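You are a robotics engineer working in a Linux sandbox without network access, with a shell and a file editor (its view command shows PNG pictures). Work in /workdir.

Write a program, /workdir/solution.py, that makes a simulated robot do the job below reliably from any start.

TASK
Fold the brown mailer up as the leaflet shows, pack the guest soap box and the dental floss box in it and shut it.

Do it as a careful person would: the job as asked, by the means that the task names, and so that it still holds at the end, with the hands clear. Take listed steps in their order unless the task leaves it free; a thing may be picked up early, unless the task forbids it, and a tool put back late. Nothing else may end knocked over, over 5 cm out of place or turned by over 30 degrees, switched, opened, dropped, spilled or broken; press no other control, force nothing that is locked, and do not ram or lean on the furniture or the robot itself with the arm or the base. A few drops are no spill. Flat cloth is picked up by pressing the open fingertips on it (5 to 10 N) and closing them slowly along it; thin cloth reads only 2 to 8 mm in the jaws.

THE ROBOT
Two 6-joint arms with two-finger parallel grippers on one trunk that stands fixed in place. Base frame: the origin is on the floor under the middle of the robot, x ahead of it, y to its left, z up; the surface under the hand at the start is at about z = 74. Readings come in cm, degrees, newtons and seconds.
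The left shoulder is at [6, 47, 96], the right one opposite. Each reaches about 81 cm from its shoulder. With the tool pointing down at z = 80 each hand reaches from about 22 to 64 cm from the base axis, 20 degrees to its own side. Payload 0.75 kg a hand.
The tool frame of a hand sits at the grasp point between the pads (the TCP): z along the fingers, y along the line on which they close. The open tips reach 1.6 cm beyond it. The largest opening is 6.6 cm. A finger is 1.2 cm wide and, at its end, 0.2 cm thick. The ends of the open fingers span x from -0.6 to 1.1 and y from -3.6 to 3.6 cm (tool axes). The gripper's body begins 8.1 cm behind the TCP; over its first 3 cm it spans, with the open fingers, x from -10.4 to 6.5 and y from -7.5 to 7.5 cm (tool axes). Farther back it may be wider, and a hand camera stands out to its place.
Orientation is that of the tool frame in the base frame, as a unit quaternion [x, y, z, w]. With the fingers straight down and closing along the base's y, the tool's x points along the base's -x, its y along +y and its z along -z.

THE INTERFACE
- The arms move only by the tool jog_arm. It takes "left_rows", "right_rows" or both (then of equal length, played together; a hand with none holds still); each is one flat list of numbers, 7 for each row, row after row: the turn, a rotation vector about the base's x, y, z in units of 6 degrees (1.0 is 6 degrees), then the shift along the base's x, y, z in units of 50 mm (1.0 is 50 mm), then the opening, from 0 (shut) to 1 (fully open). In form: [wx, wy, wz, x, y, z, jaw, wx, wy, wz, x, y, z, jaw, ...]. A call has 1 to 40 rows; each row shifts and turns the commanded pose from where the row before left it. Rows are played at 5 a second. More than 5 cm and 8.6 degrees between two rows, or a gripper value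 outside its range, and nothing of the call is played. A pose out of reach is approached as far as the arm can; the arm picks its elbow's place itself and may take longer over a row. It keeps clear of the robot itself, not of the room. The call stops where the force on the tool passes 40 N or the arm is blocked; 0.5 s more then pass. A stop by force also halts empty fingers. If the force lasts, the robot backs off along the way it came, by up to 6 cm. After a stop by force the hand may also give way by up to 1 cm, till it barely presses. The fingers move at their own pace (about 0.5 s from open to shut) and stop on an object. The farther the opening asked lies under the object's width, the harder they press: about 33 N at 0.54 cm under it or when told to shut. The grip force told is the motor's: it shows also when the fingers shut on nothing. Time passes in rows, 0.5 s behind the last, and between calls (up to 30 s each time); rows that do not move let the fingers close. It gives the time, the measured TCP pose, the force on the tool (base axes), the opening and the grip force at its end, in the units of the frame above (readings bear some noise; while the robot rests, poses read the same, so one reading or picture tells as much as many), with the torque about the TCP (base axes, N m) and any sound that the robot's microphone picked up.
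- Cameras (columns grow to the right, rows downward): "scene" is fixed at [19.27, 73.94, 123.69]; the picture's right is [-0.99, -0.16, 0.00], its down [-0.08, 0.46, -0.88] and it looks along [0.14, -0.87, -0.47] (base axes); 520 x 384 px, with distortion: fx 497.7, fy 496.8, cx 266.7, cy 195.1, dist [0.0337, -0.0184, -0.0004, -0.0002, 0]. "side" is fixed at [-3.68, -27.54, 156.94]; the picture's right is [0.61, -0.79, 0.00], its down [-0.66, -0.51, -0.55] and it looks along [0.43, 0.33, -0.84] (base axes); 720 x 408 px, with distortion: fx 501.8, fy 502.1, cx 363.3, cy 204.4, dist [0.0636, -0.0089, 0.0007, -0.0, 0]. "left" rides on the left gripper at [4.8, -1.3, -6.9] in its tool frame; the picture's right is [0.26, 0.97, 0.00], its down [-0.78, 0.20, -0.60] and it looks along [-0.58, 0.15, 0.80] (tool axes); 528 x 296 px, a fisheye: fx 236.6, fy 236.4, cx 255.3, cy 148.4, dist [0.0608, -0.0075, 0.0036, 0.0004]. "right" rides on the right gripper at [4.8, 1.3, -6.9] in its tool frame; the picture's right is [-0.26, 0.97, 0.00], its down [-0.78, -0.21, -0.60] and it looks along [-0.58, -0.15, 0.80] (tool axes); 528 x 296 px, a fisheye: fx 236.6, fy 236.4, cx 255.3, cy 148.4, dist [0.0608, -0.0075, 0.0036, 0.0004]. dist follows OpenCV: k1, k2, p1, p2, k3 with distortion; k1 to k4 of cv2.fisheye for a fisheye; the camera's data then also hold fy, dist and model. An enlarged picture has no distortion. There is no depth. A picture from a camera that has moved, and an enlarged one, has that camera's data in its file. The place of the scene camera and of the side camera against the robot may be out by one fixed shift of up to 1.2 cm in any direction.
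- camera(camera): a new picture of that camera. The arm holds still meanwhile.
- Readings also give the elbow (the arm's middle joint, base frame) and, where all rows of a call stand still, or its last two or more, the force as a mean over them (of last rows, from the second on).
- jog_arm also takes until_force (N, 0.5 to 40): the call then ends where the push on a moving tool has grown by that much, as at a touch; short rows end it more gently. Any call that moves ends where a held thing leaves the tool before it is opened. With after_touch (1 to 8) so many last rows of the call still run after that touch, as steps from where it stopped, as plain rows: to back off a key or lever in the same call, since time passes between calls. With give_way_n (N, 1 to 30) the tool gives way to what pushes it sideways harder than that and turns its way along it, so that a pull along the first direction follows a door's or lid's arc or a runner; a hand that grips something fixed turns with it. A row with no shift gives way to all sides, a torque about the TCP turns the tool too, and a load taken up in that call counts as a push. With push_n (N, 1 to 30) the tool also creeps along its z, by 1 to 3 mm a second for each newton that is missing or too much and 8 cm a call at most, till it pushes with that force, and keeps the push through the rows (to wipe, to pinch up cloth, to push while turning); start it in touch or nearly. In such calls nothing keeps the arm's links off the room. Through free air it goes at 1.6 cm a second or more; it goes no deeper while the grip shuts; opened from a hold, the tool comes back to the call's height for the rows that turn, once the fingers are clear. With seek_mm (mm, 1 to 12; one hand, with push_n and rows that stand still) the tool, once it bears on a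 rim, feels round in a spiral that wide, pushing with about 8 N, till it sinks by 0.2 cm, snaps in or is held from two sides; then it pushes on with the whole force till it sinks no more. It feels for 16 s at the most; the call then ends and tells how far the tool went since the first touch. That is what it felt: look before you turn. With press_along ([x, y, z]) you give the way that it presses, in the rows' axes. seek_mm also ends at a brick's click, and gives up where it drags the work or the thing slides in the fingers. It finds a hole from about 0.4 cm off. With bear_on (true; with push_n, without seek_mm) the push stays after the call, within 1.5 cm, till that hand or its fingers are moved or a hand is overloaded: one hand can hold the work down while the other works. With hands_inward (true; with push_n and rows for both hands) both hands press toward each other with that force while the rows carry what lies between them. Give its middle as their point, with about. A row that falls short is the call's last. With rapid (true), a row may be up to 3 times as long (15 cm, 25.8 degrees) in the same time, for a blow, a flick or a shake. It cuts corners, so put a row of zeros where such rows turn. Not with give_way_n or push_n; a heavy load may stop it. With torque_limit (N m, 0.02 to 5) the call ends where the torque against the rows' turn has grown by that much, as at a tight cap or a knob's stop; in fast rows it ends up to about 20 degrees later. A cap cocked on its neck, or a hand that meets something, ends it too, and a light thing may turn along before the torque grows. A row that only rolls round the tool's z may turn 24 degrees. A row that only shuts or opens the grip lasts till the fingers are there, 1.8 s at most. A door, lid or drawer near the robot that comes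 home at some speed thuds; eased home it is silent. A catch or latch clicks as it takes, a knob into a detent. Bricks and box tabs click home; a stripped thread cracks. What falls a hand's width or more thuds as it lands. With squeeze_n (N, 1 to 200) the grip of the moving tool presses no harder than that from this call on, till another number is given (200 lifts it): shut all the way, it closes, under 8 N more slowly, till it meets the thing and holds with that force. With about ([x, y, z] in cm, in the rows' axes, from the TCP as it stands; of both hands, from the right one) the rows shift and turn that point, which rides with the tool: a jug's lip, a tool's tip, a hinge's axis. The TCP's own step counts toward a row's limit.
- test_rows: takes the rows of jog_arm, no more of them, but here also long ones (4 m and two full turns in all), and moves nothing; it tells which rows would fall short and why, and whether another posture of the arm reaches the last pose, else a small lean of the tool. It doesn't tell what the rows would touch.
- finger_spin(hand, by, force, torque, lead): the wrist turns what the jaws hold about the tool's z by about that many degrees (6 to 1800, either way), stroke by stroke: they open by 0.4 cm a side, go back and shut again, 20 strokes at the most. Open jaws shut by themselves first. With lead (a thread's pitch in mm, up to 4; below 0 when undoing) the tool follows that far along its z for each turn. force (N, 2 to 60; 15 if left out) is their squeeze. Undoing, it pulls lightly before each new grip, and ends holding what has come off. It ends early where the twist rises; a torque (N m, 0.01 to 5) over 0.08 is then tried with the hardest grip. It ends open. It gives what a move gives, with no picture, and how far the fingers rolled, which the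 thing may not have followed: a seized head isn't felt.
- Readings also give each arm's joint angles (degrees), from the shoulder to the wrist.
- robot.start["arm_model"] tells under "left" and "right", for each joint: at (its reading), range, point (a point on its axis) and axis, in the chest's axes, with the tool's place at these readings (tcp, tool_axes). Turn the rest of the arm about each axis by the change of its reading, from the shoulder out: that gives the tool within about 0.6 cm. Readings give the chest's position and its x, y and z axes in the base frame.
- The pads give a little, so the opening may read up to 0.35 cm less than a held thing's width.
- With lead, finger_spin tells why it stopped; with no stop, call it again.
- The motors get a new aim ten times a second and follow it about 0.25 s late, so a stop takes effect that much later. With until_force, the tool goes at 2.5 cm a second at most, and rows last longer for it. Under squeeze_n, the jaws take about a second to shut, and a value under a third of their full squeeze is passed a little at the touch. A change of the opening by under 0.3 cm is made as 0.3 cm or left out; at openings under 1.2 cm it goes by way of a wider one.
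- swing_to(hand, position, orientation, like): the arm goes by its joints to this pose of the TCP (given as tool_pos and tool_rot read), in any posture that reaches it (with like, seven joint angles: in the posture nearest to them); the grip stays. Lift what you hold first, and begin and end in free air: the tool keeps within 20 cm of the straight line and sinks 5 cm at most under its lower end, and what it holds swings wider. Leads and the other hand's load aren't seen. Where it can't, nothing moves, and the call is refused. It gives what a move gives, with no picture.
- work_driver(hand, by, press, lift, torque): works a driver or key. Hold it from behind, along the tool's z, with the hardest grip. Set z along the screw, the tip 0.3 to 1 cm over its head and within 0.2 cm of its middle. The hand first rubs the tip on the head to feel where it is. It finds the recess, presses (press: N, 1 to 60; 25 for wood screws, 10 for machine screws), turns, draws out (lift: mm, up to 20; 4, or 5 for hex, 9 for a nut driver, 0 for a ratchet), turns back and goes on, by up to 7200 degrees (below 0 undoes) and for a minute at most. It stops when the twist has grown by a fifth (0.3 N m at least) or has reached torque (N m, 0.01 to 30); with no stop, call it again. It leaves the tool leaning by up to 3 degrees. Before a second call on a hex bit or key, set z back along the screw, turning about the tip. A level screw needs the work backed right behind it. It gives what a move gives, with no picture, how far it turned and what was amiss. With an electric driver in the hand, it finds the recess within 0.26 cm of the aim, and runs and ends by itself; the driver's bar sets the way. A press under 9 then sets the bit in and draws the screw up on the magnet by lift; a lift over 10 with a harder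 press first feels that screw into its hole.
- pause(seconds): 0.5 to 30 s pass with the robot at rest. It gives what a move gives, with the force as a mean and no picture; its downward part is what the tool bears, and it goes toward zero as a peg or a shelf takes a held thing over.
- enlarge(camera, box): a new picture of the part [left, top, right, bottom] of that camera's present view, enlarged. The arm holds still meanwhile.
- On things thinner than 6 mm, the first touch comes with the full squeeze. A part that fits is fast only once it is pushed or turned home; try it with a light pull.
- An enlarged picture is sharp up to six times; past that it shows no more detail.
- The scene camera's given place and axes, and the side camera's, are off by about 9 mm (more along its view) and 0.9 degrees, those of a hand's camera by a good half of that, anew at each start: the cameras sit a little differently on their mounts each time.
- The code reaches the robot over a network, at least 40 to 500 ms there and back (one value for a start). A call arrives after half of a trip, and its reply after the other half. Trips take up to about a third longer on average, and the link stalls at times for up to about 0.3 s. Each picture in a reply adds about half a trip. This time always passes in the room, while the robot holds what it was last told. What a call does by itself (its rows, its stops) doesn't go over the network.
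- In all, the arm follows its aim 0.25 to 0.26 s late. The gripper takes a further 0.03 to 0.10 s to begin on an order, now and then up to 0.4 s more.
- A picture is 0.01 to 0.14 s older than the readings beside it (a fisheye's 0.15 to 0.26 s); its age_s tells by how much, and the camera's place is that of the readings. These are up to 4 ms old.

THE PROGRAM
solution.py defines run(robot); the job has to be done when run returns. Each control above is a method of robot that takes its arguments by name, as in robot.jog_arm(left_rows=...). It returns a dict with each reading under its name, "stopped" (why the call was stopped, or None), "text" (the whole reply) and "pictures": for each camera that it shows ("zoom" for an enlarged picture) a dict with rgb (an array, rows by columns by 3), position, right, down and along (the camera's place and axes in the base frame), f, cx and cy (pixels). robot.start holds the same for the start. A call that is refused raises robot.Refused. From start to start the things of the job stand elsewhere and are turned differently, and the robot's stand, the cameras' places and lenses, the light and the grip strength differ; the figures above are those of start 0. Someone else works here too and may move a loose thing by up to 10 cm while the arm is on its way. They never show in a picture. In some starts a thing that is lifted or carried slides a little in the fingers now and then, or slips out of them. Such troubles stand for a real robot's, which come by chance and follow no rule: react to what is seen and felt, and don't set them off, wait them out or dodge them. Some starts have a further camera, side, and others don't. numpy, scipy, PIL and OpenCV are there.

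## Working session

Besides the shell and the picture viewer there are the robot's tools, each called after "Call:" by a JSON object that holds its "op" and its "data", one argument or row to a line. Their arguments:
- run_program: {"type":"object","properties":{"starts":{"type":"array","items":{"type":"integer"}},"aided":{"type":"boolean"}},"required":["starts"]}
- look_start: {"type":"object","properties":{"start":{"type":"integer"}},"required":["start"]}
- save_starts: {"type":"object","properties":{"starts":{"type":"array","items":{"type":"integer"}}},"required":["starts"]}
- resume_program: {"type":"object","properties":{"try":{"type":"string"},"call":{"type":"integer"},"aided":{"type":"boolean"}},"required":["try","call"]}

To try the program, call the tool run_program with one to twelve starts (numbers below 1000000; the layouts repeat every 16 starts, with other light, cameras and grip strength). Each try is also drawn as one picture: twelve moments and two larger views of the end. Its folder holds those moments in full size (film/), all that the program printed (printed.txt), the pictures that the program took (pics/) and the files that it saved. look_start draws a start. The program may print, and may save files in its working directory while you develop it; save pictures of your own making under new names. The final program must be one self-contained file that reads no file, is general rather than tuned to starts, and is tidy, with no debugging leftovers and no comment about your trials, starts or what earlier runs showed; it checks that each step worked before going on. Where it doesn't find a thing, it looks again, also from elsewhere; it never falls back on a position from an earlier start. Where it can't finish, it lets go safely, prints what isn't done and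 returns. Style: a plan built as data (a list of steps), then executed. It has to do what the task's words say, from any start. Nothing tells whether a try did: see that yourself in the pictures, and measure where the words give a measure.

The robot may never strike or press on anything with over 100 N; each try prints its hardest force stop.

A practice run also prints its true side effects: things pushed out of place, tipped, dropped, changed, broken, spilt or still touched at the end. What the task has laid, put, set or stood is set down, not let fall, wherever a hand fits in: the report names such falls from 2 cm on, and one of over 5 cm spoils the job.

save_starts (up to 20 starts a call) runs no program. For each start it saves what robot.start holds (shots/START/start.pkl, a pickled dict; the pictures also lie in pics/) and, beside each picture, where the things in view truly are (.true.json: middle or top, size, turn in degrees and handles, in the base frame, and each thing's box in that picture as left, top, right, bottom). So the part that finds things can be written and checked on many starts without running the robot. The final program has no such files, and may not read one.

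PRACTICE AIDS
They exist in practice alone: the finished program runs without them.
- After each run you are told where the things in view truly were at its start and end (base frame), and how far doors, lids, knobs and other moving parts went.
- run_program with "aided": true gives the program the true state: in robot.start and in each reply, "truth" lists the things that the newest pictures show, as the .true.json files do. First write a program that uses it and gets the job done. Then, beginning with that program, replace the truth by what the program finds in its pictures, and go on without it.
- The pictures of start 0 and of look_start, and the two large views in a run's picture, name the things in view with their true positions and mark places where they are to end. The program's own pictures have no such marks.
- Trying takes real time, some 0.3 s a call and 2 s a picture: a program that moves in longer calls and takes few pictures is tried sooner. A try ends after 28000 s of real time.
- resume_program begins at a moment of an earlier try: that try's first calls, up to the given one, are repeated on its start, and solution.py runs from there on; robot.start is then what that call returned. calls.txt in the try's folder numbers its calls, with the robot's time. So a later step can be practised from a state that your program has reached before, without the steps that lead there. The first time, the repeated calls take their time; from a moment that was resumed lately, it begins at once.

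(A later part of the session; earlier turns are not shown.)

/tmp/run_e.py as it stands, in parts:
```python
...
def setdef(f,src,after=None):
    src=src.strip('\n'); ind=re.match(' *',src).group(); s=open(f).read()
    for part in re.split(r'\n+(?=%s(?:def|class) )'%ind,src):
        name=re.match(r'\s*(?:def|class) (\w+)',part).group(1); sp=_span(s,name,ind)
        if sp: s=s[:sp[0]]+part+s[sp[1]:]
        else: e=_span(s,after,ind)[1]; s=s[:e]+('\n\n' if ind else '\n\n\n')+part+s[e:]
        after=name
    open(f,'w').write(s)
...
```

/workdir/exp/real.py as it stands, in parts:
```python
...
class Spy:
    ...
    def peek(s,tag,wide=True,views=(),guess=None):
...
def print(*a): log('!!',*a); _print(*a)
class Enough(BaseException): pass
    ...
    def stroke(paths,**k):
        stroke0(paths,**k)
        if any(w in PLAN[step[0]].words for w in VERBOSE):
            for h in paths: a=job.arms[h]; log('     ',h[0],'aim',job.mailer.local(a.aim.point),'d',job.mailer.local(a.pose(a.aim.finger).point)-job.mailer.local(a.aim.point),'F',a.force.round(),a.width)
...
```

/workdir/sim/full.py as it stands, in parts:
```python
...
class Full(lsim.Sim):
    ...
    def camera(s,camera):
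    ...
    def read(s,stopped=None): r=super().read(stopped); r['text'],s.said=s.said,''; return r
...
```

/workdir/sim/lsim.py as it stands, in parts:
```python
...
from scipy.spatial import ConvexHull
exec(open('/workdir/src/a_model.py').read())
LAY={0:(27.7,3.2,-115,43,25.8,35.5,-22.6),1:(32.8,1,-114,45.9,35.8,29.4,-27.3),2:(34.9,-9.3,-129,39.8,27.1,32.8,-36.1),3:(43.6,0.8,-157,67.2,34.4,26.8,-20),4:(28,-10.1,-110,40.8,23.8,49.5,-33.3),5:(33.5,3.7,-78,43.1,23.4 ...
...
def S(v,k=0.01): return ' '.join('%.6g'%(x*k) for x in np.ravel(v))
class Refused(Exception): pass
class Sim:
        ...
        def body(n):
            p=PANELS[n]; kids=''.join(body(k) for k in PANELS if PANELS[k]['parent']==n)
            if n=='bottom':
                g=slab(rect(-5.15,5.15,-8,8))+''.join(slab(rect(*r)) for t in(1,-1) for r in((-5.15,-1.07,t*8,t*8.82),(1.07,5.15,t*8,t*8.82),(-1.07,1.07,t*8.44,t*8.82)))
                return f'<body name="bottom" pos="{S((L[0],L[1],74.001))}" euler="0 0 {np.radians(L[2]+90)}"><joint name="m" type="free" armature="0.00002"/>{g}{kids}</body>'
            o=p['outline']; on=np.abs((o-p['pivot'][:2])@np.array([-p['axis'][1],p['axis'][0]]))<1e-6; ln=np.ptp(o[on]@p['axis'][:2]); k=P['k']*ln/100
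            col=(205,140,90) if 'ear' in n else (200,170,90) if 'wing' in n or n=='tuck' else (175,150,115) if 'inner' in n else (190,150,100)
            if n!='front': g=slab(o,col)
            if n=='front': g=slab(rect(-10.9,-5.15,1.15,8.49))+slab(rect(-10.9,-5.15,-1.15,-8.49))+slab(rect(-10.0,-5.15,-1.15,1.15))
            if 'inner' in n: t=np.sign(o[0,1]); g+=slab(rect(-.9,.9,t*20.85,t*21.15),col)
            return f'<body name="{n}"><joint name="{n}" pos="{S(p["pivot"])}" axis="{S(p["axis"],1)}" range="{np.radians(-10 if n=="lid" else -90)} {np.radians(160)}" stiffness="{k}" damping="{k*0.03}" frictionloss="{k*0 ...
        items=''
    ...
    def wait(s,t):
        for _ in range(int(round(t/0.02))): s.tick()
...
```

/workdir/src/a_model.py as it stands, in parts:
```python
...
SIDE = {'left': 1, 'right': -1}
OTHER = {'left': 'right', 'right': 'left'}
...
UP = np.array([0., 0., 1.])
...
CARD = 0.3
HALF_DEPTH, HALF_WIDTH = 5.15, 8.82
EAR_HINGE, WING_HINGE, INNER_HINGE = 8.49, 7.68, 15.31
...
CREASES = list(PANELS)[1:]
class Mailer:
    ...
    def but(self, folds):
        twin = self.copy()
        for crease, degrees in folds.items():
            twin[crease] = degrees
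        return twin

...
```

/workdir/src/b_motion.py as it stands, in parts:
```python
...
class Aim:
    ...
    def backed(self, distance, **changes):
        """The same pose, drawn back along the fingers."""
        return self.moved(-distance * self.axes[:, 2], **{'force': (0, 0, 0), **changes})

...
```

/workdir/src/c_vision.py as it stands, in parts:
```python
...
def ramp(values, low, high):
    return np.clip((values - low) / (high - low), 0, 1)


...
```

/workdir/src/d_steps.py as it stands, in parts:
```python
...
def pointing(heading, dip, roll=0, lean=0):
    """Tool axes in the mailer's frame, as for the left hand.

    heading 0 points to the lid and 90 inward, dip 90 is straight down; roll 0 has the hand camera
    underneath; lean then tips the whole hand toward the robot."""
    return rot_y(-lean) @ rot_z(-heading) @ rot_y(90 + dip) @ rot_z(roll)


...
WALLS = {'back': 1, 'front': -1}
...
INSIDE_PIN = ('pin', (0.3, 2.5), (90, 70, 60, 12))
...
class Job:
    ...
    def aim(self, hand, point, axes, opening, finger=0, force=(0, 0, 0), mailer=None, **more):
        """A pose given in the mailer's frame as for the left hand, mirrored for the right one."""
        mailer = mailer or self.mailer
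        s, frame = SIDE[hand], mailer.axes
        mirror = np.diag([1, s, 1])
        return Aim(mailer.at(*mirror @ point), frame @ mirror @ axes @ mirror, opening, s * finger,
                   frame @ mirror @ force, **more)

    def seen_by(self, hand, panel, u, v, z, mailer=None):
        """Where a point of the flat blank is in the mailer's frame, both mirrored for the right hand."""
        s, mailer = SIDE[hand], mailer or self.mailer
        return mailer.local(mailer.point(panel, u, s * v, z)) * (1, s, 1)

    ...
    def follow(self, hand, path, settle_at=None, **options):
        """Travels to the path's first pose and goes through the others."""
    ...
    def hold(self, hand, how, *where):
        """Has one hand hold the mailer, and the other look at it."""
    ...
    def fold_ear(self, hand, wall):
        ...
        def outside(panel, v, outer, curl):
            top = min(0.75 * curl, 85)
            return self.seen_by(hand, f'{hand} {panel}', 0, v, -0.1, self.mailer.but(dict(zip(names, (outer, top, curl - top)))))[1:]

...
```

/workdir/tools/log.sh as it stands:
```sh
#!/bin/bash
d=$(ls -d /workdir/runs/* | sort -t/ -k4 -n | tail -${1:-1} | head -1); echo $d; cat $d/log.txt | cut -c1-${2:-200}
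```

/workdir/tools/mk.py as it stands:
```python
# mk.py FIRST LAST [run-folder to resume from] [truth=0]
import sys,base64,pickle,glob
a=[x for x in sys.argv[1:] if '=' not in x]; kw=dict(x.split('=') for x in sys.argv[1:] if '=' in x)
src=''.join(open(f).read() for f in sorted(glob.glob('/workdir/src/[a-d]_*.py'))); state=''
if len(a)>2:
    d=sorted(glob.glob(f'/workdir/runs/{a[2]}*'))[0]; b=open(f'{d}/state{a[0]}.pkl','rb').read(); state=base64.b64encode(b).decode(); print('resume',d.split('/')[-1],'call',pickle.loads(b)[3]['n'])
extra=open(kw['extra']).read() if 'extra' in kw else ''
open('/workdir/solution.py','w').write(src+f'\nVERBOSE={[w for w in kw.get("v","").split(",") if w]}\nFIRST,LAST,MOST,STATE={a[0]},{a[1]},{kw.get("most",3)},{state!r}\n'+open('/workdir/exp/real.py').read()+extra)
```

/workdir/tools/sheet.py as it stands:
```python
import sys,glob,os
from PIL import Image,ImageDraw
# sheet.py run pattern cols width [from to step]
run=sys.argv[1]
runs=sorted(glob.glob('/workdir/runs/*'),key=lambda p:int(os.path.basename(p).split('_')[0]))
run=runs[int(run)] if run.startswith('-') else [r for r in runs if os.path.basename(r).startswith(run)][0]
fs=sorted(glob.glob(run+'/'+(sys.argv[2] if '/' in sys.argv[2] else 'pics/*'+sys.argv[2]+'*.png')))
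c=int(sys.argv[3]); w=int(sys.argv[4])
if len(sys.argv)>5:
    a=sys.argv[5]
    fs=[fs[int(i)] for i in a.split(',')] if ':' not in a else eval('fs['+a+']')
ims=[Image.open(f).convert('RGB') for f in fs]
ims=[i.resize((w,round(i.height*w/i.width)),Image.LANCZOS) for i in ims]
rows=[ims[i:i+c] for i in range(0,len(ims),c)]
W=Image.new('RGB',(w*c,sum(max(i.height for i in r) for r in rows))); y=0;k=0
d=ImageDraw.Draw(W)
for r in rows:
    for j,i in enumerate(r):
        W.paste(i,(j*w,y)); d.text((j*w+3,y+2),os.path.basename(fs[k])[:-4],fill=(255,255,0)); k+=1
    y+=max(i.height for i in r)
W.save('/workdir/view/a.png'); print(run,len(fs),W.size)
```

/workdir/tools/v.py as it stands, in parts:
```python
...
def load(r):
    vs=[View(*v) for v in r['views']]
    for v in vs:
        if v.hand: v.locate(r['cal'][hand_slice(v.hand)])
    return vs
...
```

```bash
cd /workdir && cat tools/v.py | head -40; python3 - <<'EOF'
import pickle,sys
exec(open('/workdir/src/a_model.py').read())
for run in('056_start1','056_start6'):
    R=pickle.load(open(f'/workdir/runs/{run}/views.pkl','rb'))
    print(run)
    out=[]
    for r in R:
        if r['kind']=='track' and r['step']>=7 and r['step']<=21:
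            f=lambda n:'%.1f/%.0f'%(r['true'][3+CREASES.index(n)],r['got'][3+CREASES.index(n)])+('' if n in r['fresh'] else '?')
            out.append('%d:%s,%s'%(r['step'],f('back'),f('front') if r['step']>=12 else ''))
    print('  '.join(out))
EOF
```

```text
import pickle,sys,time,glob
for f in('a_model','b_motion','c_vision','d_steps'): exec(compile(open(f'/workdir/src/{f}.py').read(),f'/workdir/src/{f}.py','exec'))
np.set_printoptions(precision=2,suppress=True,linewidth=200)
def short(t): return 'M %.2f %.2f %.1f | '%tuple(t[:3])+' '.join('%s=%.0f'%(''.join(w[0] for w in n.split()) if ' ' in n else n,a) for n,a in zip(CREASES,t[3:]) if abs(a)>2.5)
def overlay(view,m,k=1):
    im=cv2.resize(view.picture['rgb'],None,fx=k,fy=k).copy(); e=Edges(view,m.frames())
    for p in e.pixels: cv2.circle(im,tuple(((p+.5)*k*4-2).round().astype(int)),3,(0,255,255),-1,cv2.LINE_AA,2)
    return im
def sheet(ims,cols=3):
    ims=list(ims)
    while len(ims)%cols: ims.append(ims[0]*0)
    cv2.imwrite('/workdir/view/a.png',np.vstack([np.hstack(ims[i:i+cols]) for i in range(0,len(ims),cols)])[...,::-1])
def load(r):
    vs=[View(*v) for v in r['views']]
    for v in vs:
        if v.hand: v.locate(r['cal'][hand_slice(v.hand)])
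    return vs
def records(*names):
    for n in names:
        for d in sorted(glob.glob(f'/workdir/runs/{n}*/views.pkl')):
            for r in pickle.load(open(d,'rb')): yield d.split('/')[-2],r
def M(s): m=Mailer(0,0,0); m.state=np.array(s,float); return m
def overlay(view,m,k=1,crop=None):
    im=(255*(cv2.resize(view.picture['rgb'],None,fx=k,fy=k)/255)**.7).astype(np.uint8); e=Edges(view,m.frames())
    if len(e.index):
        for p,s in zip(e.pixels,np.tanh(e.strength(2).max(1))): cv2.circle(im,tuple(((p+.5)*k*4-2).round().astype(int)),4,(0,255,255) if s>.4 else (255,0,255),-1,cv2.LINE_AA,2)
    if crop: im=cv2.getRectSubPix(im,crop,tuple(map(float,view.project(m.at(1,0,5))*k)))
    return im
056_start1
7:87.4/86?,  9:86.9/86,  9:86.8/86,  10:86.6/86,  10:86.6/86,  11:86.5/86?,  11:83.8/82?,  8:86.7/86?,  12:84.7/84?,88.6/86?  14:85.4/84,88.2/86  14:85.4/84,85.5/86  15:82.5/82,85.5/86  16:82.4/81,85.5/83  17:82.3/81,85.5/83  17:82.3/81,84.0/82  18:82.0/82,84.0/82  19:82.0/81,84.0/82  20:81.8/81,85.9/84  20:83.8/83,86.1/84  20:88.6/88,87.6/85  21:88.6/90,88.2/84  21:89.3/90,88.8/89
056_start6
7:87.8/86?,  9:87.6/86,  9:87.4/86,  10:87.1/86,  10:87.0/86,  11:86.9/86?,  11:84.1/82?,  8:86.7/86?,  12:85.6/84?,87.8/85?  14:85.7/85,87.9/86  14:85.7/85,85.3/86  15:81.4/81,84.9/86  16:81.4/82,84.9/86  17:81.3/80,84.9/83  17:81.3/80,84.5/83  18:81.4/80,84.5/82  19:81.4/80,84.5/82  16:81.3/81,84.5/83  16:81.2/81,84.5/83  19:81.2/80,84.5/82  19:81.2/80,84.5/82  20:81.1/80,85.9/84  20:82.7/82,85.7/83  20:84.7/85,85.8/83
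```

```bash
cd /workdir && cat src/c_vision.py
```

```text
# ---------------------------------------------------------------- seeing

CALIBRATION_DOUBT = np.tile(np.r_[[1.5] * 6, [0.4] * 3, [0.5] * 3], 2)     # per hand: joints, camera place, turn
VIEW_DOUBT = np.r_[[0.06] * 3, [0.2] * 3]
SURE_SHARE = 0.6
CLEAR_SIGHT = vec(-0.38, 0.08, 0.92)                                       # tool axes: just past the fingertips


def depth_inside(outline, points):
    """How far points lie inside a convex outline (below 0 outside)."""
    sides = np.roll(outline, -1, 0) - outline
    normals = np.c_[sides[:, 1], -sides[:, 0]] / np.linalg.norm(sides, axis=1)[:, None]
    return ((outline * normals).sum(1) - points[..., :2] @ normals.T).min(-1)


def blank_edges(gap=0.5):
    """Points along the blank's cut edges: place, outward normal and panel number."""
    found = []
    for number, panel in enumerate(PANELS.values()):
        for a, b in zip(panel['outline'], np.roll(panel['outline'], -1, 0)):
            length, along = np.linalg.norm(b - a), unit(b - a)
            count, out = max(1, int((length - 0.2) / gap)), vec(along[1], -along[0])
            for k in range(count):
                u, v = place = a + along * (length / 2 + (k - (count - 1) / 2) * gap)
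                free = all(depth_inside(p['outline'], place + 0.05 * out) < 0 for p in PANELS.values())
                tab, notch = abs(u) < 1.2 and abs(v) > 20, u < -10 and abs(v) < 1.4
                if free and not tab and not notch:
                    found.append((u, v, *out, number))
    for s in (1, -1):
        found += [(u, s * v, 0, s * out, 0) for u in (-0.6, -0.2, 0.2, 0.6) for v, out in ((8, 1), (8.44, -1))]
        found += [(out * 1.07, s * 8.22, -out, 0, 0) for out in (1, -1)]
    found = np.array(found)
    return np.c_[found[:, :2], np.full(len(found), CARD / 2)], np.c_[found[:, 2:4], 0 * found[:, 0]], \
        found[:, 4].astype(int)


def carried_by(crease, panel):
    return panel is not None and (panel == crease or carried_by(crease, PANELS[panel]['parent']))


EDGE_PLACE, EDGE_OUT, EDGE_PANEL = blank_edges()
EDGE_CARRIED = np.array([[carried_by(crease, panel) for crease in CREASES] for panel in PANELS])[EDGE_PANEL]


def sample(image, pixels):
    pixels = pixels.astype(np.float32).reshape(len(pixels), -1, 2)
    return cv2.remap(image, pixels[..., 0], pixels[..., 1], cv2.INTER_LINEAR, borderMode=cv2.BORDER_CONSTANT)


def ramp(values, low, high):
    return np.clip((values - low) / (high - low), 0, 1)


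class View:
    """A picture, where it was taken from, and what its colours say."""

    def __init__(self, picture, hand=None, reading=None):
        self.picture, self.hand, self.reading = picture, hand, reading
        self.place = vec(*picture['position'])
        left, _, right = np.linalg.svd(np.stack([picture[key] for key in ('right', 'down', 'along')], 1))
        self.axes = left @ right
        self.nudge = np.zeros(6)
        if hand:
            tcp, tool = forward(hand, reading)[:2]
            self.mount = ((self.place - tcp) @ tool, tool.T @ self.axes)
        red, green, blue = np.moveaxis(cv2.GaussianBlur(picture['rgb'].astype(np.float32), (0, 0), 0.8) + 4, 2, 0)
        self.warmth, self.yellowness, self.light = np.log(red / green), np.log(green / blue), np.log(red + 15)
        self.card = ramp(self.warmth, -0.08, 0.1) * ramp(self.warmth + self.yellowness, 0.22, 0.38) \
            * ramp(self.yellowness, 0.1, 0.2)
        self.tint = {'guest soap box': ramp(self.warmth - self.yellowness, 0.04, 0.14) * ramp(self.warmth, 0.05, 0.13),
                     'dental floss box': ramp(-self.warmth - self.yellowness, 0.12, 0.24) * ramp(-self.yellowness, -0.05, 0.02)}
        self.table = ramp(self.yellowness - self.warmth, 0.14, 0.26) * ramp(-self.warmth, -0.03, 0.04) \
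            * ramp(self.yellowness, 0, 0.09)
        grey = cv2.blur(np.abs(red - green) + np.abs(green - blue), (3, 3)) < 0.22 * green + 2
        robot = cv2.morphologyEx((grey & (green < 95)).astype(np.uint8), cv2.MORPH_OPEN, np.ones((7, 7)))
        self.open = cv2.erode(1 - robot, np.ones((7, 7)), borderValue=0).astype(np.float32)
        self.evidence = cv2.resize((2 * self.card + sum(self.tint.values()) - 1) * self.open, None, fx=1 / 3, fy=1 / 3,
                                   interpolation=cv2.INTER_AREA)

    def locate(self, calibration):
        """Places a hand's camera by the arm's joint offsets and the camera's own."""
        tcp, self.tool, self.joint_axes, self.joint_places = forward(self.hand, self.reading + calibration[:6])
        own = calibration[6:] + self.nudge
        self.place = tcp + self.tool @ (self.mount[0] + own[:3])
        self.axes = self.tool @ from_rotvec(own[3:]) @ self.mount[1]

    def project(self, points):
        picture = self.picture
        x, y, z = np.moveaxis((points - self.place) @ self.axes, -1, 0)
        if picture.get('model') == 'fisheye':
            radius = np.hypot(x, y) + 1e-9
            angle = np.arctan2(radius, z)
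            scale = angle * np.polyval([*picture['dist'][::-1], 1], angle ** 2) / radius
        else:
            z = np.maximum(z, 0.01)
            k1, k2 = picture.get('dist', (0, 0))[:2]
            scale = np.polyval([k2, k1, 1], np.minimum((x * x + y * y) / z ** 2, 1.5)) / z
        return np.stack([picture['f'] * x * scale + picture['cx'],
                         picture.get('fy', picture['f']) * y * scale + picture['cy']], -1)


class Edges:
    """The mailer's cut edges as one view should show them."""

    def __init__(self, view, frames):
        axes, shifts = (np.array(part) for part in zip(*frames.values()))
        own = axes[EDGE_PANEL]
        middle = np.einsum('nij,nj->ni', own, EDGE_PLACE) + shifts[EDGE_PANEL]
        out = np.einsum('nij,nj->ni', own, EDGE_OUT)
        face = own[:, :, 2] * np.sign(((view.place - middle) * own[:, :, 2]).sum(1))[:, None]
        points = middle + face * CARD / 2
        distance = np.linalg.norm(points - view.place, axis=1)
        rays = (points - view.place) / distance[:, None]
        hidden, backed = np.zeros((2, len(points)), bool)
        for number, panel in enumerate(PANELS.values()):
            eye, local = (view.place - shifts[number]) @ axes[number], rays @ axes[number]
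            reach = (CARD / 2 - eye[2]) / (local[:, 2] + 1e-9)
            within = depth_inside(panel['outline'], eye + local * reach[:, None])
            met = (within > -0.25) & (reach > 0) & (EDGE_PANEL != number)
            hidden |= met & (reach < distance - 0.1)
            backed |= met
        pixels = view.project(points)
        self.index = np.nonzero(~hidden & (sample(view.open, pixels)[:, 0] > 0.5) & ((rays * face).sum(1) < -0.12))[0]
        self.points, self.pixels, self.backed, out, face = (
            part[self.index] for part in (points, pixels, backed, out, face))
        slopes = np.stack([(view.project(self.points + 0.01 * e) - self.pixels) / 0.01 for e in np.eye(3)], -1)
        along = np.einsum('nij,nj->ni', slopes, np.cross(out, face))
        self.along = along / np.linalg.norm(along, axis=1)[:, None]
        across = self.along[:, ::-1] * (1, -1)
        self.across = across * np.sign(np.einsum('ni,nij,nj->n', across, slopes, out))[:, None]
        self.pull = np.einsum('ni,nij->nj', self.across, slopes)
        self.cut_shows = -(self.pull * face).sum(1) * CARD > 0.8
        self.view, self.frames = view, frames

    def strength(self, reach, roughly=False):
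        """How much each place across each edge looks like that edge, in steps of a pixel."""
        steps = np.arange(-reach - 5, reach + 6)
        pixels = self.pixels[:, None] + self.across[:, None] * steps[None, :, None]
        light, card, free = (sum(sample(image, pixels + k * self.along[:, None]) for k in (-1.5, 0, 1.5)) / 3
                             for image in (self.view.light, self.view.card, self.view.open))

        def at(values, offset):
            return values[:, 5 + offset:len(steps) - 5 + offset]

        darker = (at(light, -1) - at(light, 1)) / 0.25
        shade = np.abs(darker) if roughly else np.where(self.cut_shows[:, None], np.maximum(darker, 0), np.abs(darker) * 0.7)
        colour = np.maximum(at(card, -1) - at(card, 1), 0) * 1.5
        outline = np.where(self.backed[:, None], 1, 1 - 0.75 * at(card, 5))
        return (shade + colour) * outline * at(card, -3) * np.minimum(at(free, -2), at(free, 2))

    def support(self):
        """Points for the edges that are seen less points for those that are not; each spot counts once."""
        if not len(self.index):
            return 0
        apart = np.linalg.norm(self.pixels[:, None] - self.pixels, axis=2)
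        return ((1.5 * np.tanh(1.3 * self.strength(3, True).max(1)) - 0.6) / ramp(apart, 4, 1).sum(1)).sum()

    def misfit(self, doubt):
        """How many pixels farther out each edge is seen, looking as far as its doubt asks, and how clearly."""
        reach = int(min(2.5 * doubt.max(), 45)) + 2
        strength, steps = self.strength(reach), np.arange(-reach, reach + 1)
        before, here, after = strength[:, :-2], strength[:, 1:-1], strength[:, 2:]
        liking = np.tanh(here) * (here >= before) * (here > after) * (here > 0.35) \
            * np.exp(-0.5 * (steps[1:-1] / (1.5 * doubt[:, None])) ** 2)
        best = (np.arange(len(here)), liking.argmax(1))
        bend = np.minimum(before[best] - 2 * here[best] + after[best], -1e-6)
        return steps[1:-1][best[1]] + 0.5 * (before[best] - after[best]) / bend * (liking[best] > 0), \
            np.tanh(here[best]) * (liking[best] > 0.05)

    def swing(self, axes, places):
        """Pixels that each edge moves outward per degree about each of some axes."""
        return np.radians(np.cross(self.points, self.pull) @ axes.T - self.pull @ np.cross(axes, places).T)

    def by_mailer(self):
        axes = np.array([UP] + [self.frames[name][0] @ PANELS[name]['axis'] for name in CREASES])
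        places = np.array([own @ PANELS[name]['pivot'] + shift for name, (own, shift) in self.frames.items()])
        swing = self.swing(axes, places)
        return np.c_[self.pull[:, :2], swing[:, 0], swing[:, 1:] * EDGE_CARRIED[self.index]]

    def by_calibration(self):
        view = self.view
        return -np.c_[self.swing(view.joint_axes, view.joint_places), self.pull @ view.tool,
                      self.swing(view.tool.T, np.tile(view.place, (3, 1)))]


def hand_slice(hand, first=0):
    return slice(first, first + 12) if hand == 'left' else slice(first + 12, first + 24)


def fit_mailer(views, guess, doubt, calibration, calibration_doubt=1e-3):
    """Fits the mailer (and the calibration, if in doubt) to the edges in some views.

    Returns the mailer, the calibration, and the share of the edges that are seen where they should be."""
    size = len(guess.state)
    prior = np.r_[guess.state, calibration, np.zeros(6 * len(views))]
    spread = np.r_[doubt, np.broadcast_to(calibration_doubt, 24), np.tile(VIEW_DOUBT, len(views))]
    values, mailer = prior.copy(), guess.copy()
    for width in (1, 1, 0.7, 0.5, 0.35, 0.25, 0.15, 0.08, 0.04, 0.02):
        normal, pull, agree = np.diag(spread ** -2.), (prior - values) / spread ** 2, []
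        mailer.state = values[:size].copy()
        frames, seen = mailer.frames(), []
        for k, view in enumerate(views):
            own = slice(size + 24 + 6 * k, size + 30 + 6 * k)
            view.nudge = values[own].copy()
            view.locate(values[hand_slice(view.hand, size)])
            edges = Edges(view, frames)
            if len(edges.index):
                slopes = np.zeros((len(edges.index), len(values)))
                slopes[:, :size] = edges.by_mailer()
                slopes[:, hand_slice(view.hand, size)] = edges.by_calibration()
                slopes[:, own] = slopes[:, hand_slice(view.hand, size)][:, 6:]
                leeway = np.minimum(width * np.linalg.norm(slopes * spread, axis=1), 18) + 1
                seen.append((slopes, leeway, *edges.misfit(leeway)))
        if not seen:
            return guess, calibration, 0.0
        slopes, leeway, misfit, clear = map(np.concatenate, zip(*seen))
        step = np.zeros(len(values))
        for scale in (2, 1.2, 0.8, 0.8):
            weights = clear / (0.4 * leeway + 0.6) ** 2 / (1 + ((misfit - slopes @ step) / (scale * leeway)) ** 2) ** 2
            step = np.linalg.solve(normal + slopes.T @ (slopes * weights[:, None]), pull + slopes.T @ (weights * misfit))
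        values += step
    mailer.state = values[:size].copy()
    return mailer, values[size:size + 24], np.mean((clear > 0) & (np.abs(misfit) < 1.5))


GRID = np.stack(np.meshgrid(np.arange(0., 95), np.arange(-75., 76), TABLE, indexing='ij'), -1)[:, :, 0]


def from_above(views, image_of, height=CARD):
    """A map of the table, one cell a centimetre: the mean of what the views show at each place."""
    votes = np.array([[sample(image, view.project(GRID + height * UP)) for image in (image_of(view) * view.open, view.open)]
                      for view in views]).sum(0)
    return votes[0] / np.maximum(votes[1], 1)


def search_blank(views):
    """The place of the flat blank that best explains where the views show card, and how well (up to 1)."""
    evidence = cv2.copyMakeBorder(from_above(views, lambda view: 2 * view.card - 1), 32, 32, 32, 32, cv2.BORDER_CONSTANT)
    best = (-1, None)
    for heading in range(-180, 180, 4):
        shape = np.zeros((65, 65), np.float32)
        for panel in PANELS.values():
            outline = panel['outline'] @ rot_z(heading)[:2, :2].T + 32
            cv2.fillConvexPoly(shape, np.round(outline[:, ::-1] * 16).astype(np.int32), 1, shift=4)
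        pattern = 2 * shape - cv2.dilate(shape, np.ones((7, 7)))
        _, score, _, (column, row) = cv2.minMaxLoc(cv2.matchTemplate(evidence, pattern, cv2.TM_CCORR))
        if score / np.abs(pattern).sum() > best[0]:
            best = (score / np.abs(pattern).sum(), Mailer(*GRID[row, column, :2], heading))
    return best[::-1]


def room_on_table(views, blank, goods):
    """For each cell of the map, how far it lies from the table's edge and from things that stand there."""
    free = (from_above(views, lambda view: view.table) > 0.6).astype(np.uint8)
    taken = [np.array([blank.at(u, v, 0) for u, v in panel['outline']]) for panel in PANELS.values()]
    for outline in taken + [good.place + corners((-4, 4), (-4, 4), (0,)) for good in goods]:
        cells = cv2.convexHull(np.round((outline - GRID[0, 0])[:, 1::-1]).astype(np.int32))
        cv2.fillConvexPoly(free, cells, 1)
    free = cv2.morphologyEx(free, cv2.MORPH_CLOSE, cv2.getStructuringElement(cv2.MORPH_ELLIPSE, (7, 7)))
    return cv2.distanceTransform(free, cv2.DIST_L2, 5) - cv2.distanceTransform(1 - free, cv2.DIST_L2, 5)


def search_good(views, name):
    """Roughly where some views show a good: a patch of its colour with table or card all round it."""
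    own = cv2.blur(from_above(views, lambda view: view.tint[name], 1.4), (3, 3))
    ground = from_above(views, lambda view: np.maximum(view.table, view.card), 1.4)
    around = (cv2.blur(ground, (15, 15)) * 225 - cv2.blur(ground, (9, 9)) * 81) / 144
    _, score, _, (column, row) = cv2.minMaxLoc(cv2.blur(own, (3, 3)) * ramp(around, 0.2, 0.6))
    return GRID[row, column] if score > 0.12 else None


def fit_good(view, name, place):
    """Fits a good's outline to one view. Returns the good and how much of that outline is filled."""
    centre = place + GOODS[name][2] / 2 * UP
    window = view.project(centre + corners((-6.5, 6.5), (-6.5, 6.5), (0,)))
    (left, top), (right, bottom) = np.clip([window.min(0), window.max(0)], 0, view.card.shape[::-1]).astype(int)
    gap = max(1, (right - left) // 90)
    part = np.s_[top:bottom:gap, left:right:gap]
    if view.tint[name][part].sum() < 20:
        return Good(name, place, 0), 0.0
    pixels = np.stack(np.mgrid[part][::-1], -1).astype(float)
    others = np.maximum.reduce([view.table[part], view.card[part]] + [view.tint[key][part] for key in GOODS if key != name])
    pale = ramp(view.light[part], 4.6, 4.9)
    evidence = np.maximum(view.tint[name][part], pale * (1 - others)) - others

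    def outline(values):
        seen = view.project(Good(name, (*values[:2], place[2]), 20 * values[2]).corners())
        return ramp(depth_inside(cv2.convexHull(seen.astype(np.float32))[:, 0].astype(float), pixels), -gap, gap)

    def refined(values, reach, rounds):
        return minimize(lambda v: -(outline(v) * evidence).sum(), values, method='Nelder-Mead',
                        options=dict(initial_simplex=values + reach * np.eye(4, 3), maxfev=rounds))

    best = min((refined(vec(*place[:2], heading / 20), 1, 40) for heading in (0, 45, 90, 135)), key=lambda fit: fit.fun)
    values = refined(best.x, 0.3, 50).x
    return Good(name, (*values[:2], place[2]), 20 * values[2]), \
        (outline(values) * evidence).sum() / max(outline(values).sum(), 1)


def rim(outline, count=36):
    """Points round an outline, its corners among them."""
    steps = np.minimum(np.arange(count) / (count // len(outline)), len(outline))
    return [np.interp(steps, range(len(outline) + 1), [*column, column[0]]) for column in outline.T]


RIMS = np.array([rim(panel['outline']) for panel in PANELS.values()])


def coverage(views, frames):
    """The card less the other things (cm2) that the views show inside the mailer's outline."""
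    axes, shifts = (np.array(part) for part in zip(*frames.values()))
    rims, total = np.einsum('pij,pjn->pni', axes[:, :, :2], RIMS) + shifts[:, None], 0
    for view in views:
        mask = np.zeros(view.evidence.shape, np.uint8)
        for ring in np.clip((view.project(rims) - 1) / 3 * 16, -9999, 9999).astype(np.int32):
            cv2.fillPoly(mask, [ring], 1, shift=4)
        total += view.evidence[mask > 0].sum() / 9
    return total


def likeness(views, mailer):
    """How well a shape of the mailer explains some views, by its outline and its edges."""
    frames = mailer.frames()
    return coverage(views, frames) + sum(Edges(view, frames).support() for view in views)


def other_shapes(mailer, part):
    """The mailer with one part folded in all the ways it can be; a side is three creases."""
    if part in SIDE:
        names = [f'{part} {name}' for name in ('outer', 'top', 'inner')]
        settings = [(outer, share * curl, (1 - share) * curl) for outer in range(0, 91, 6)
                    for curl, share in zip(range(0, 181, 12), np.linspace(0.3, 0.5, 16)) if outer < 70 or curl > 130]
    else:
        names, settings = [part], np.arange(0, 131, 4 if 'ear' in part or 'wing' in part else 2.5)[:, None]
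    return [mailer.but(dict(zip(names, setting))) for setting in settings]


def other_place(views, mailer):
    """The mailer moved to where its outline covers the most card."""
    def moved(step):
        twin = mailer.copy()
        twin.state[:3] += step * (1, 1, 5)
        return twin

    def misfit(step):
        return -coverage(views, moved(step).frames())

    starts = sorted(corners(range(-12, 13, 4), range(-12, 13, 4), range(-8, 9, 4)), key=misfit)[:4]
    return moved(min((minimize(misfit, start, method='Nelder-Mead',
                               options=dict(initial_simplex=start + 2 * np.eye(4, 3), maxfev=60)) for start in starts),
                     key=lambda fit: fit.fun).x)


def doubts(place, heading, creases):
    return np.r_[place, place, heading, np.full(len(CREASES), creases)]


class Eyes:
    """The hand cameras, and what has been learnt about them and the arms."""

    def __init__(self, robot, arms):
        self.robot, self.arms = robot, arms
        self.calibration = np.zeros(24)

    def view(self, hand):
        view = View(self.robot.camera(camera=hand)['pictures'][hand], hand, self.arms[hand].reading)
        view.locate(self.calibration[hand_slice(hand)])
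        return view

    def calibrate(self, views, guess):
        mailer, self.calibration, share = fit_mailer(views, guess, doubts(1.5, 4, 0.01), np.zeros(24), CALIBRATION_DOUBT)
        for hand in SIDE:
            self.arms[hand].correct(self.calibration[hand_slice(hand)][:6])
        return mailer, share

    def spot(self, hand, name, near=None):
        """A good as a hand's camera sees it now, near a place or anywhere on the table; None if it does not."""
        view = self.view(hand)
        place = search_good([view], name) if near is None else near
        if place is not None:
            good, filled = fit_good(view, name, place)
            if filled > 0.6 and sample(view.open, view.project(good.corners())).mean() > 0.45:
                return good
        return None

    def track(self, views, guess, unsure=()):
        """The mailer as it is seen, given how it is expected and which of its parts may be otherwise."""
        def fitted(start):
            mailer, _, share = fit_mailer(views, start, doubts(0.6, 3, 4), self.calibration)
            return likeness(views, mailer), share, mailer

        def better(best, start):
            if np.all(np.abs(start.state - best[2].state) < doubts(0.3, 2, 5)):
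                return best
            rival = fitted(start)
            return rival if rival[0] > best[0] + 4 else best

        best = fitted(guess)
        for _ in range(3):
            before = best
            for part in unsure:
                best = better(best, max(other_shapes(best[2], part), key=lambda shape: likeness(views, shape)))
            if best[1] < SURE_SHARE:
                best = better(best, other_place(views, best[2]))
                best = better(best, other_place(views, guess))
            if best is before:
                break
        return best[2], best[1]
```

```bash
cd /workdir && cat > exp/x1.py <<'EOF'

_tg=Job.together
def tg(self,*a):
    _tg(self,*a)
    for f in (4,6,8,10,13,17):
        self.arms.stroke({h:[self.arms[h].aim.but(force=-f*UP,rows=3)] for h in SIDE}); self.arms.robot.peek('f%d'%f)
    self.arms.robot.camera(camera='left')
Job.together=tg
EOF
python3 tools/mk.py 6 7 056_start6 v=stand,fine extra=exp/x1.py
```

```text
resume 056_start6 call 117
```

Call:
{"op": "resume_program", "data": {
  "try": "056_start6",
  "call": 117,
  "aided": true
}}

```text
start 6: the program ran to its end; ended at 263 s after 33 calls; force stops 0; side effects: none; picture: runs/057_start6/film.png
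truly, at the start (base frame, cm): brown mailer middle [32.1, -5.0, 74.1], turned -96.0 degrees; guest soap box middle [46.5, 18.6, 74.9], turned 88.0 degrees; brown mailer inside top [32.5, -5.1, 74.3], turned -96.0 degrees; dental floss box middle [26.6, -31.5, 74.8], turned 8.0 degrees; brown mailer right wall top middle [30.7, -19.9, 74.1], turned to -0.0 degrees (shut 90.0, open 0.0); brown mailer right back ear middle [39.0, -16.5, 74.1], turned to 0.0 degrees (shut 90.0, open 0.0); brown mailer right inner wall middle [30.4, -23.1, 74.1], turned to -0.0 degrees (shut 90.0, open 0.0); brown mailer right outer wall middle [31.0, -16.7, 74.1], turned to -0.0 degrees (shut 90.0, open 0.0); brown mailer right lid wing middle [47.1, -16.3, 74.1], turned to 0.0 degrees (shut 90.0, open 0.0); brown mailer right front ear middle [23.2, -14.9, 74.1], turned to -0.0 degrees (shut 90.0, open 0.0); brown mailer back wall middle [40.2, -5.8, 74.1], turned to -0.0 degrees (shut 90.0, open 0.0); brown mailer left front ear middle [25.3, 6.4, 74.1], turned to -0.0 degrees (shut 90.0, open 0.0); brown mailer left outer wall middle [33.3, 6.7, 74.1], turned to -0.0 degrees (shut 90.0, open 0.0); brown mailer left wall top middle [33.6, 9.9, 74.1], turned to -0.0 degrees (shut 90.0, open 0.0); brown mailer front wall middle [24.2, -4.2, 74.1], turned to 0.0 degrees (shut 90.0, open 0.0); brown mailer lid middle [48.0, -6.6, 74.1], turned to -0.0 degrees (shut 90.0, open 0.0)
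truly, at the end (base frame, cm): brown mailer middle [40.5, 0.2, 74.1], turned -90.0 degrees; guest soap box middle [46.3, 34.7, 74.9], turned 106.0 degrees; brown mailer inside top [40.9, 0.2, 74.3], turned -90.0 degrees; dental floss box middle [26.6, -31.5, 74.8], turned 8.0 degrees; brown mailer right lid wing middle [46.0, -9.6, 85.0], turned to 0.8 degrees (shut 90.0, open 0.0); brown mailer left lid wing middle [46.0, 10.0, 85.0], turned to 0.1 degrees (shut 90.0, open 0.0); brown mailer right inner wall middle [40.5, -18.0, 74.3], turned to 0.0 degrees (shut 90.0, open 0.0); brown mailer left inner wall middle [40.4, 18.3, 74.3], turned to -0.0 degrees (shut 90.0, open 0.0); brown mailer right wall top middle [40.5, -14.8, 74.2], turned to 0.1 degrees (shut 90.0, open 0.0); brown mailer left wall top middle [40.4, 15.1, 74.2], turned to 0.1 degrees (shut 90.0, open 0.0); brown mailer right back ear middle [46.1, -10.5, 76.9], turned to -9.4 degrees (shut 90.0, open 0.0); brown mailer left back ear middle [46.1, 10.9, 76.9], turned to -9.2 degrees (shut 90.0, open 0.0); brown mailer right outer wall middle [40.5, -11.6, 74.2], turned to 0.7 degrees (shut 90.0, open 0.0); brown mailer left outer wall middle [40.4, 11.9, 74.2], turned to 0.8 degrees (shut 90.0, open 0.0); brown mailer right front ear middle [32.6, -10.6, 74.2], turned to 0.6 degrees (shut 90.0, open 0.0); brown mailer left front ear middle [32.5, 10.9, 74.2], turned to 0.2 degrees (shut 90.0, open 0.0)
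truly, parts that move: brown mailer right wall top turns from 90 (shut) to 0 (open) degrees: -0 at the start, -0 to 0.1 on the way, 0.1 at the end; brown mailer right back ear turns from 90 (shut) to 0 (open) degrees: 0 at the start, -35.1 to 41.8 on the way, -9.4 at the end; brown mailer right inner wall turns from 90 (shut) to 0 (open) degrees: -0 at the start, -0 to -0 on the way, 0 at the end; brown mailer right outer wall turns from 90 (shut) to 0 (open) degrees: -0 at the start, -0 to 0.7 on the way, 0.7 at the end; brown mailer right lid wing turns from 90 (shut) to 0 (open) degrees: 0 at the start, 0 to 0.8 on the way, 0.8 at the end; brown mailer right front ear turns from 90 (shut) to 0 (open) degrees: -0 at the start, -0 to 0.7 on the way, 0.6 at the end; brown mailer back wall turns from 90 (shut) to 0 (open) degrees: -0 at the start, -0 to 58.5 on the way, 28.4 at the end; brown mailer left front ear turns from 90 (shut) to 0 (open) degrees: -0 at the start, -0 to 0.2 on the way, 0.2 at the end
```

```bash
cd /workdir && tools/log.sh; python3 tools/sheet.py -1 zoom 3 480 0,4,8
```

```text
/workdir/runs/057_start6
      l aim [ 8.7  14.01  5.14] d [-0.03 -0.04  0.27] F [-5.  3.  4.] 5.01
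      r aim [  8.7  -14.01   5.14] d [0.07 0.06 0.16] F [-4. -2.  4.] 5.01
      l aim [ 8.7  14.01  5.14] d [-0.11 -0.14  0.07] F [-6.  2.  3.] 5.01
      l aim [12.73 10.12  2.07] d [ 0.02 -0.17  0.62] F [ 6. -4.  3.] 0.45
      r aim [12.71 -9.7   2.07] d [ 0.28 -0.04  0.62] F [6. 3. 2.] 0.42
      l aim [12.73 10.12  2.07] d [ 0.01 -0.19  0.66] F [ 5. -3.  2.] 0.45
      r aim [12.71 -9.7   2.07] d [ 0.28 -0.04  0.65] F [5. 3. 1.] 0.42
   f4 c126 M 40.4 0.1 0.0 | front=1 back=148 lid=2 lbe=-36 rbe=-35 rw=1 
      l aim [12.73 10.12  2.07] d [ 0.01 -0.19  0.65] F [ 6. -5.  4.] 0.45
      r aim [12.71 -9.7   2.07] d [ 0.27 -0.04  0.64] F [6. 6. 3.] 0.42
   f6 c129 M 40.4 0.1 0.0 |  
      l aim [12.73 10.12  2.07] d [-0.11 -0.13  0.62] F [ 2. -4.  7.] 0.45
      r aim [12.71 -9.7   2.07] d [ 0.14 -0.03  0.61] F [5. 4. 2.] 0.43
   f8 c132 M 40.3 0.1 0.0 | lbe=-35 
      l aim [12.73 10.12  2.07] d [-0.11 -0.14  0.63] F [ 5. -6.  8.] 0.45
      r aim [12.71 -9.7   2.07] d [ 0.11 -0.07  0.59] F [4. 4. 8.] 0.43
   f10 c135 M 40.3 0.1 0.0 | rbe=-33 
      l aim [12.73 10.12  2.07] d [-0.19 -0.09  0.59] F [ 0. -2. 12.] 0.45
      r aim [12.71 -9.7   2.07] d [ 0.06 -0.06  0.58] F [5. 5. 7.] 0.44
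   f13 c138 M 40.2 0.1 0.0 | lbe=-32 
      l aim [12.73 10.12  2.07] d [-0.19 -0.09  0.58] F [ 3. -5. 14.] 0.47
      r aim [12.71 -9.7   2.07] d [ 0.02 -0.11  0.55] F [ 5.  6. 10.] 0.45
   f17 c141 M 40.2 0.1 0.0 | rbe=-31 
   wait c145 M 40.1 0.1 0.0 | lbe=-31 
      l aim [16.45 15.79  5.94] d [-0.38 -0.04 -0.13] F [ 8. -2. -7.] 3.99
      r aim [ 16.41 -15.38   5.94] d [-0.03 -0.02  0.  ] F [ 8.  2. -6.] 3.99
#7 [7] stand back wall up t262 c150 M 40.8 0.0 -0.1 | back=86 lbe=-10 rbe=-10 
/workdir/runs/057_start6 3 (1440, 355)
```

View /workdir/view/a.png

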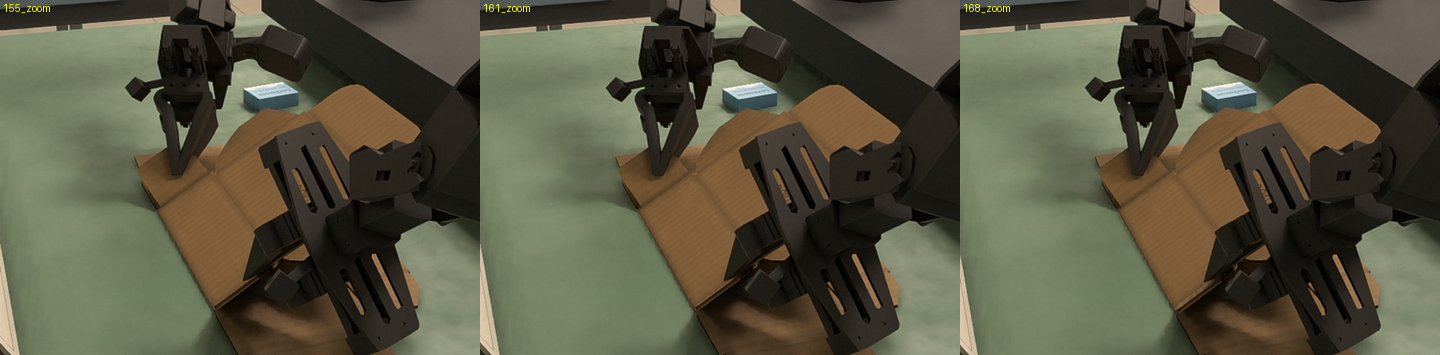

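```bash
cd /workdir
export OMP_NUM_THREADS=1
sed -i 's/{np.radians(160)}" stiffness/{np.radians(149 if n in WALLS_ else 160)}" stiffness/; s/^class Refused/WALLS_=("back","front")\nclass Refused/' sim/lsim.py
python3 sim/dev.py 15 15 init=back=86,front=86,be=-11,fe=83,x=41 noise=0 save=0 tr=0,0,40,3 | cut -c1-120 | tail -32
```

```text
13.0 (-5.15 -18.06 14.65) (1.43 -18.65 14.68) M 41.0 -0.0 0 |  
13.6 (-5.15 -18.05 14.65) (1.43 -18.64 14.68) M 41.0 -0.0 0 |  
14.8 (-5.15 -18.05 14.65) (1.42 -18.64 14.68) M 41.0 -0.0 -0 |  
16.0 (-5.15 -18.05 14.65) (1.42 -18.64 14.68) M 41.0 -0.0 -0 |  
16.6 (-0.88 -17.84 10.00) (-0.49 -17.84 9.95) M 41.0 -0.0 -0 |  
17.2 (5.51 -15.56 4.87) (5.25 -15.59 4.89) M 41.0 -0.0 -0 |  
17.8 (8.54 -15.05 3.63) (8.28 -15.09 3.63) M 41.0 -0.0 -0 |  
18.4 (8.42 -13.67 2.54) (8.16 -13.71 2.54) M 41.0 -0.0 -0 |  
19.0 (8.04 -11.79 1.21) (7.78 -11.83 1.21) M 41.0 -0.0 -0 |  
19.6 (7.98 -11.75 1.29) (7.72 -11.79 1.29) M 41.0 -0.0 -0 |  
20.2 (7.93 -11.74 1.32) (7.67 -11.77 1.32) M 41.0 -0.0 -0 |  
20.8 (6.80 -12.22 1.43) (6.54 -12.26 1.43) M 41.0 -0.0 -0 | rbe=-6 
21.4 (5.17 -12.51 1.43) (4.90 -12.53 1.43) M 41.0 -0.0 -0 | back=91 rbe=11 
22.0 (3.40 -11.47 1.37) (3.14 -11.47 1.36) M 41.0 -0.0 -0 | back=90 rbe=40 
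22.6 (2.35 -9.82 1.36) (2.09 -9.79 1.35) M 41.0 -0.0 -0 | back=89 rbe=75 
23.2 (2.24 -8.07 1.33) (1.98 -8.02 1.33) M 41.0 -0.0 -0 | back=90 rbe=107 
23.8 (3.36 -6.28 1.32) (3.11 -6.23 1.32) M 41.0 -0.0 -0 | rbe=147 
24.4 (3.35 -5.69 1.26) (3.10 -5.63 1.26) M 41.0 -0.0 -0 | rbe=152 
25.0 (3.33 -5.66 1.26) (3.07 -5.61 1.26) M 41.0 -0.0 -0 | rbe=151 
25.6 (3.31 -5.64 1.26) (3.05 -5.58 1.26) M 41.0 -0.0 -0 | rbe=151 
26.2 (3.28 -5.62 1.26) (3.03 -5.56 1.26) M 41.0 -0.0 -0 | rbe=151 
26.8 (3.26 -5.60 1.26) (3.01 -5.54 1.26) M 41.0 -0.0 0 | rbe=151 
27.4 (3.24 -5.58 1.27) (2.99 -5.52 1.26) M 41.0 -0.0 0 | rbe=151 
28.0 (3.23 -5.56 1.27) (2.97 -5.50 1.27) M 41.0 -0.0 0 | rbe=151 
28.6 (3.21 -5.54 1.27) (2.95 -5.49 1.27) M 41.0 -0.0 0 | rbe=150 
29.2 (3.19 -5.53 1.27) (2.94 -5.47 1.27) M 41.0 -0.0 0 | rbe=150 
30.4 (3.16 -5.49 1.27) (2.91 -5.44 1.27) M 41.0 -0.0 0 | rbe=150 
31.6 (3.13 -5.47 1.27) (2.88 -5.41 1.27) M 41.0 -0.0 0 | rbe=150 
32.2 (2.14 -6.29 1.30) (1.89 -6.24 1.30) M 41.0 -0.0 0 | rbe=131 
32.8 (1.53 -8.02 1.35) (1.27 -7.99 1.35) M 41.0 -0.0 0 | rbe=104 
33.4 (1.91 -11.56 2.90) (1.65 -11.54 2.90) M 41.0 -0.0 0 | rbe=89 
34.0 (2.16 -13.35 3.81) (1.90 -13.34 3.80) M 41.0 -0.0 0 | rbe=89 
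```

```bash
cd /workdir && export OMP_NUM_THREADS=1 && sed -i 's/149 if n in WALLS_ else 160/149 if n in WALLS_ or "ear" in n else 160/' sim/lsim.py && tools/e <<'EOF'
setdef(D,'''    def fold_ear(self, hand, wall):
        """Pushes an ear far in with one finger, while the other backs the wall from outside."""
        self.hold(OTHER[hand], *INSIDE_PIN)
        s, ear = WALLS[wall], f'{hand} {wall} ear'
        start = min(self.mailer[ear], 60)

        def at(angle, behind=0.15, **more):
            along = np.interp(angle, (0, 60, 140), (3.6, 3.4, 3.9))
            shape = self.mailer.but({wall: 90, ear: angle})
            point = self.seen_by(hand, ear, s * (HALF_DEPTH + 2.7), EAR_HINGE + along, CARD / 2 - behind, shape)
            span = HALF_DEPTH + CARD / 2 - s * point[0] + np.interp(angle, (100, 122), (1.2, 0.1))
            return self.aim(hand, point, pointing(90 - 3 * s, 25), span * ramp(angle, 30, 75), -s, **{'pace': 0.7, **more})

        path = [at(start, 2).backed(4), at(start, 2, pace=1.5)]
        self.follow(hand, path + [at(angle) for angle in np.linspace(start + 10, 148, 10)], 1)
        self.arms.wait(7)
        self.arms.stroke({hand: [at(122), at(100), at(85), at(75).backed(4, pace=2)]})
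        self.mailer[ear] = 84
''')
EOF
python3 sim/dev.py 14 15 init=back=86,front=86,be=-11,fe=-11,x=41 noise=0 save=0 film=12 view=250,50 half=14 at=0,-6,4 | cut -c1-250; python3 sim/dev.py 14 15 init=back=86,front=86,be=-11,fe=-11,x=41 seeds=8
```

```text
14 turn the right front ear in t=36 M 41.1 0.0 0 | front=85 back=86 lbe=-11 lfe=-11 rbe=-11 rfe=85
     max  rfe=145 |     bottom/Lf 25N@13; R front ear/Rf 4N@21; front/Lf 2N@22; front/Rf 6N@25
15 turn the right back ear in t=60 M 41.1 0.1 1 | front=86 back=85 lbe=-11 lfe=-11 rbe=87 rfe=84
     max  back=94 rbe=148 |     bottom/Lf 18N@36; R back ear/Rf 3N@46; R wing/Rf 0N@50; back/Rf 1N@53
1 k1.51 f1.09 c0.60 t0.54 M 42.6 -0.8 -0 | front=87 back=88 lbe=-10 lfe=-13 rbe=83 rfe=79 
2 k1.36 f0.89 c0.83 t0.35 M 41.9 0.0 3 | front=86 back=86 lbe=-11 lfe=-10 rbe=88 rfe=84 
3 k1.25 f0.87 c0.83 t0.46 M 40.5 -0.2 2 | front=86 back=86 lbe=-10 lfe=-9 rbe=83 rfe=81 
4 k1.77 f0.95 c0.89 t0.35 M 40.9 0.2 -3 | front=86 back=86 lbe=-9 lfe=-12 rbe=88 rfe=82 
5 k1.68 f1.04 c0.73 t0.39 M 40.6 0.1 2 | front=84 back=84 lbe=-12 lfe=-13 rbe=83 rfe=78 
6 k1.52 f0.90 c0.68 t0.41 M 42.2 0.1 2 | front=87 back=86 lbe=-11 lfe=-12 rbe=91 rfe=87 
7 k1.58 f1.07 c0.82 t0.38 M 40.4 -0.2 1 | front=88 back=85 lbe=-12 lfe=-10 rbe=81 rfe=81 
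8 k1.40 f1.10 c0.66 t0.50 M 40.5 -1.5 -0 | front=85 back=87 lbe=-9 lfe=-12 rbe=91 rfe=86 
```

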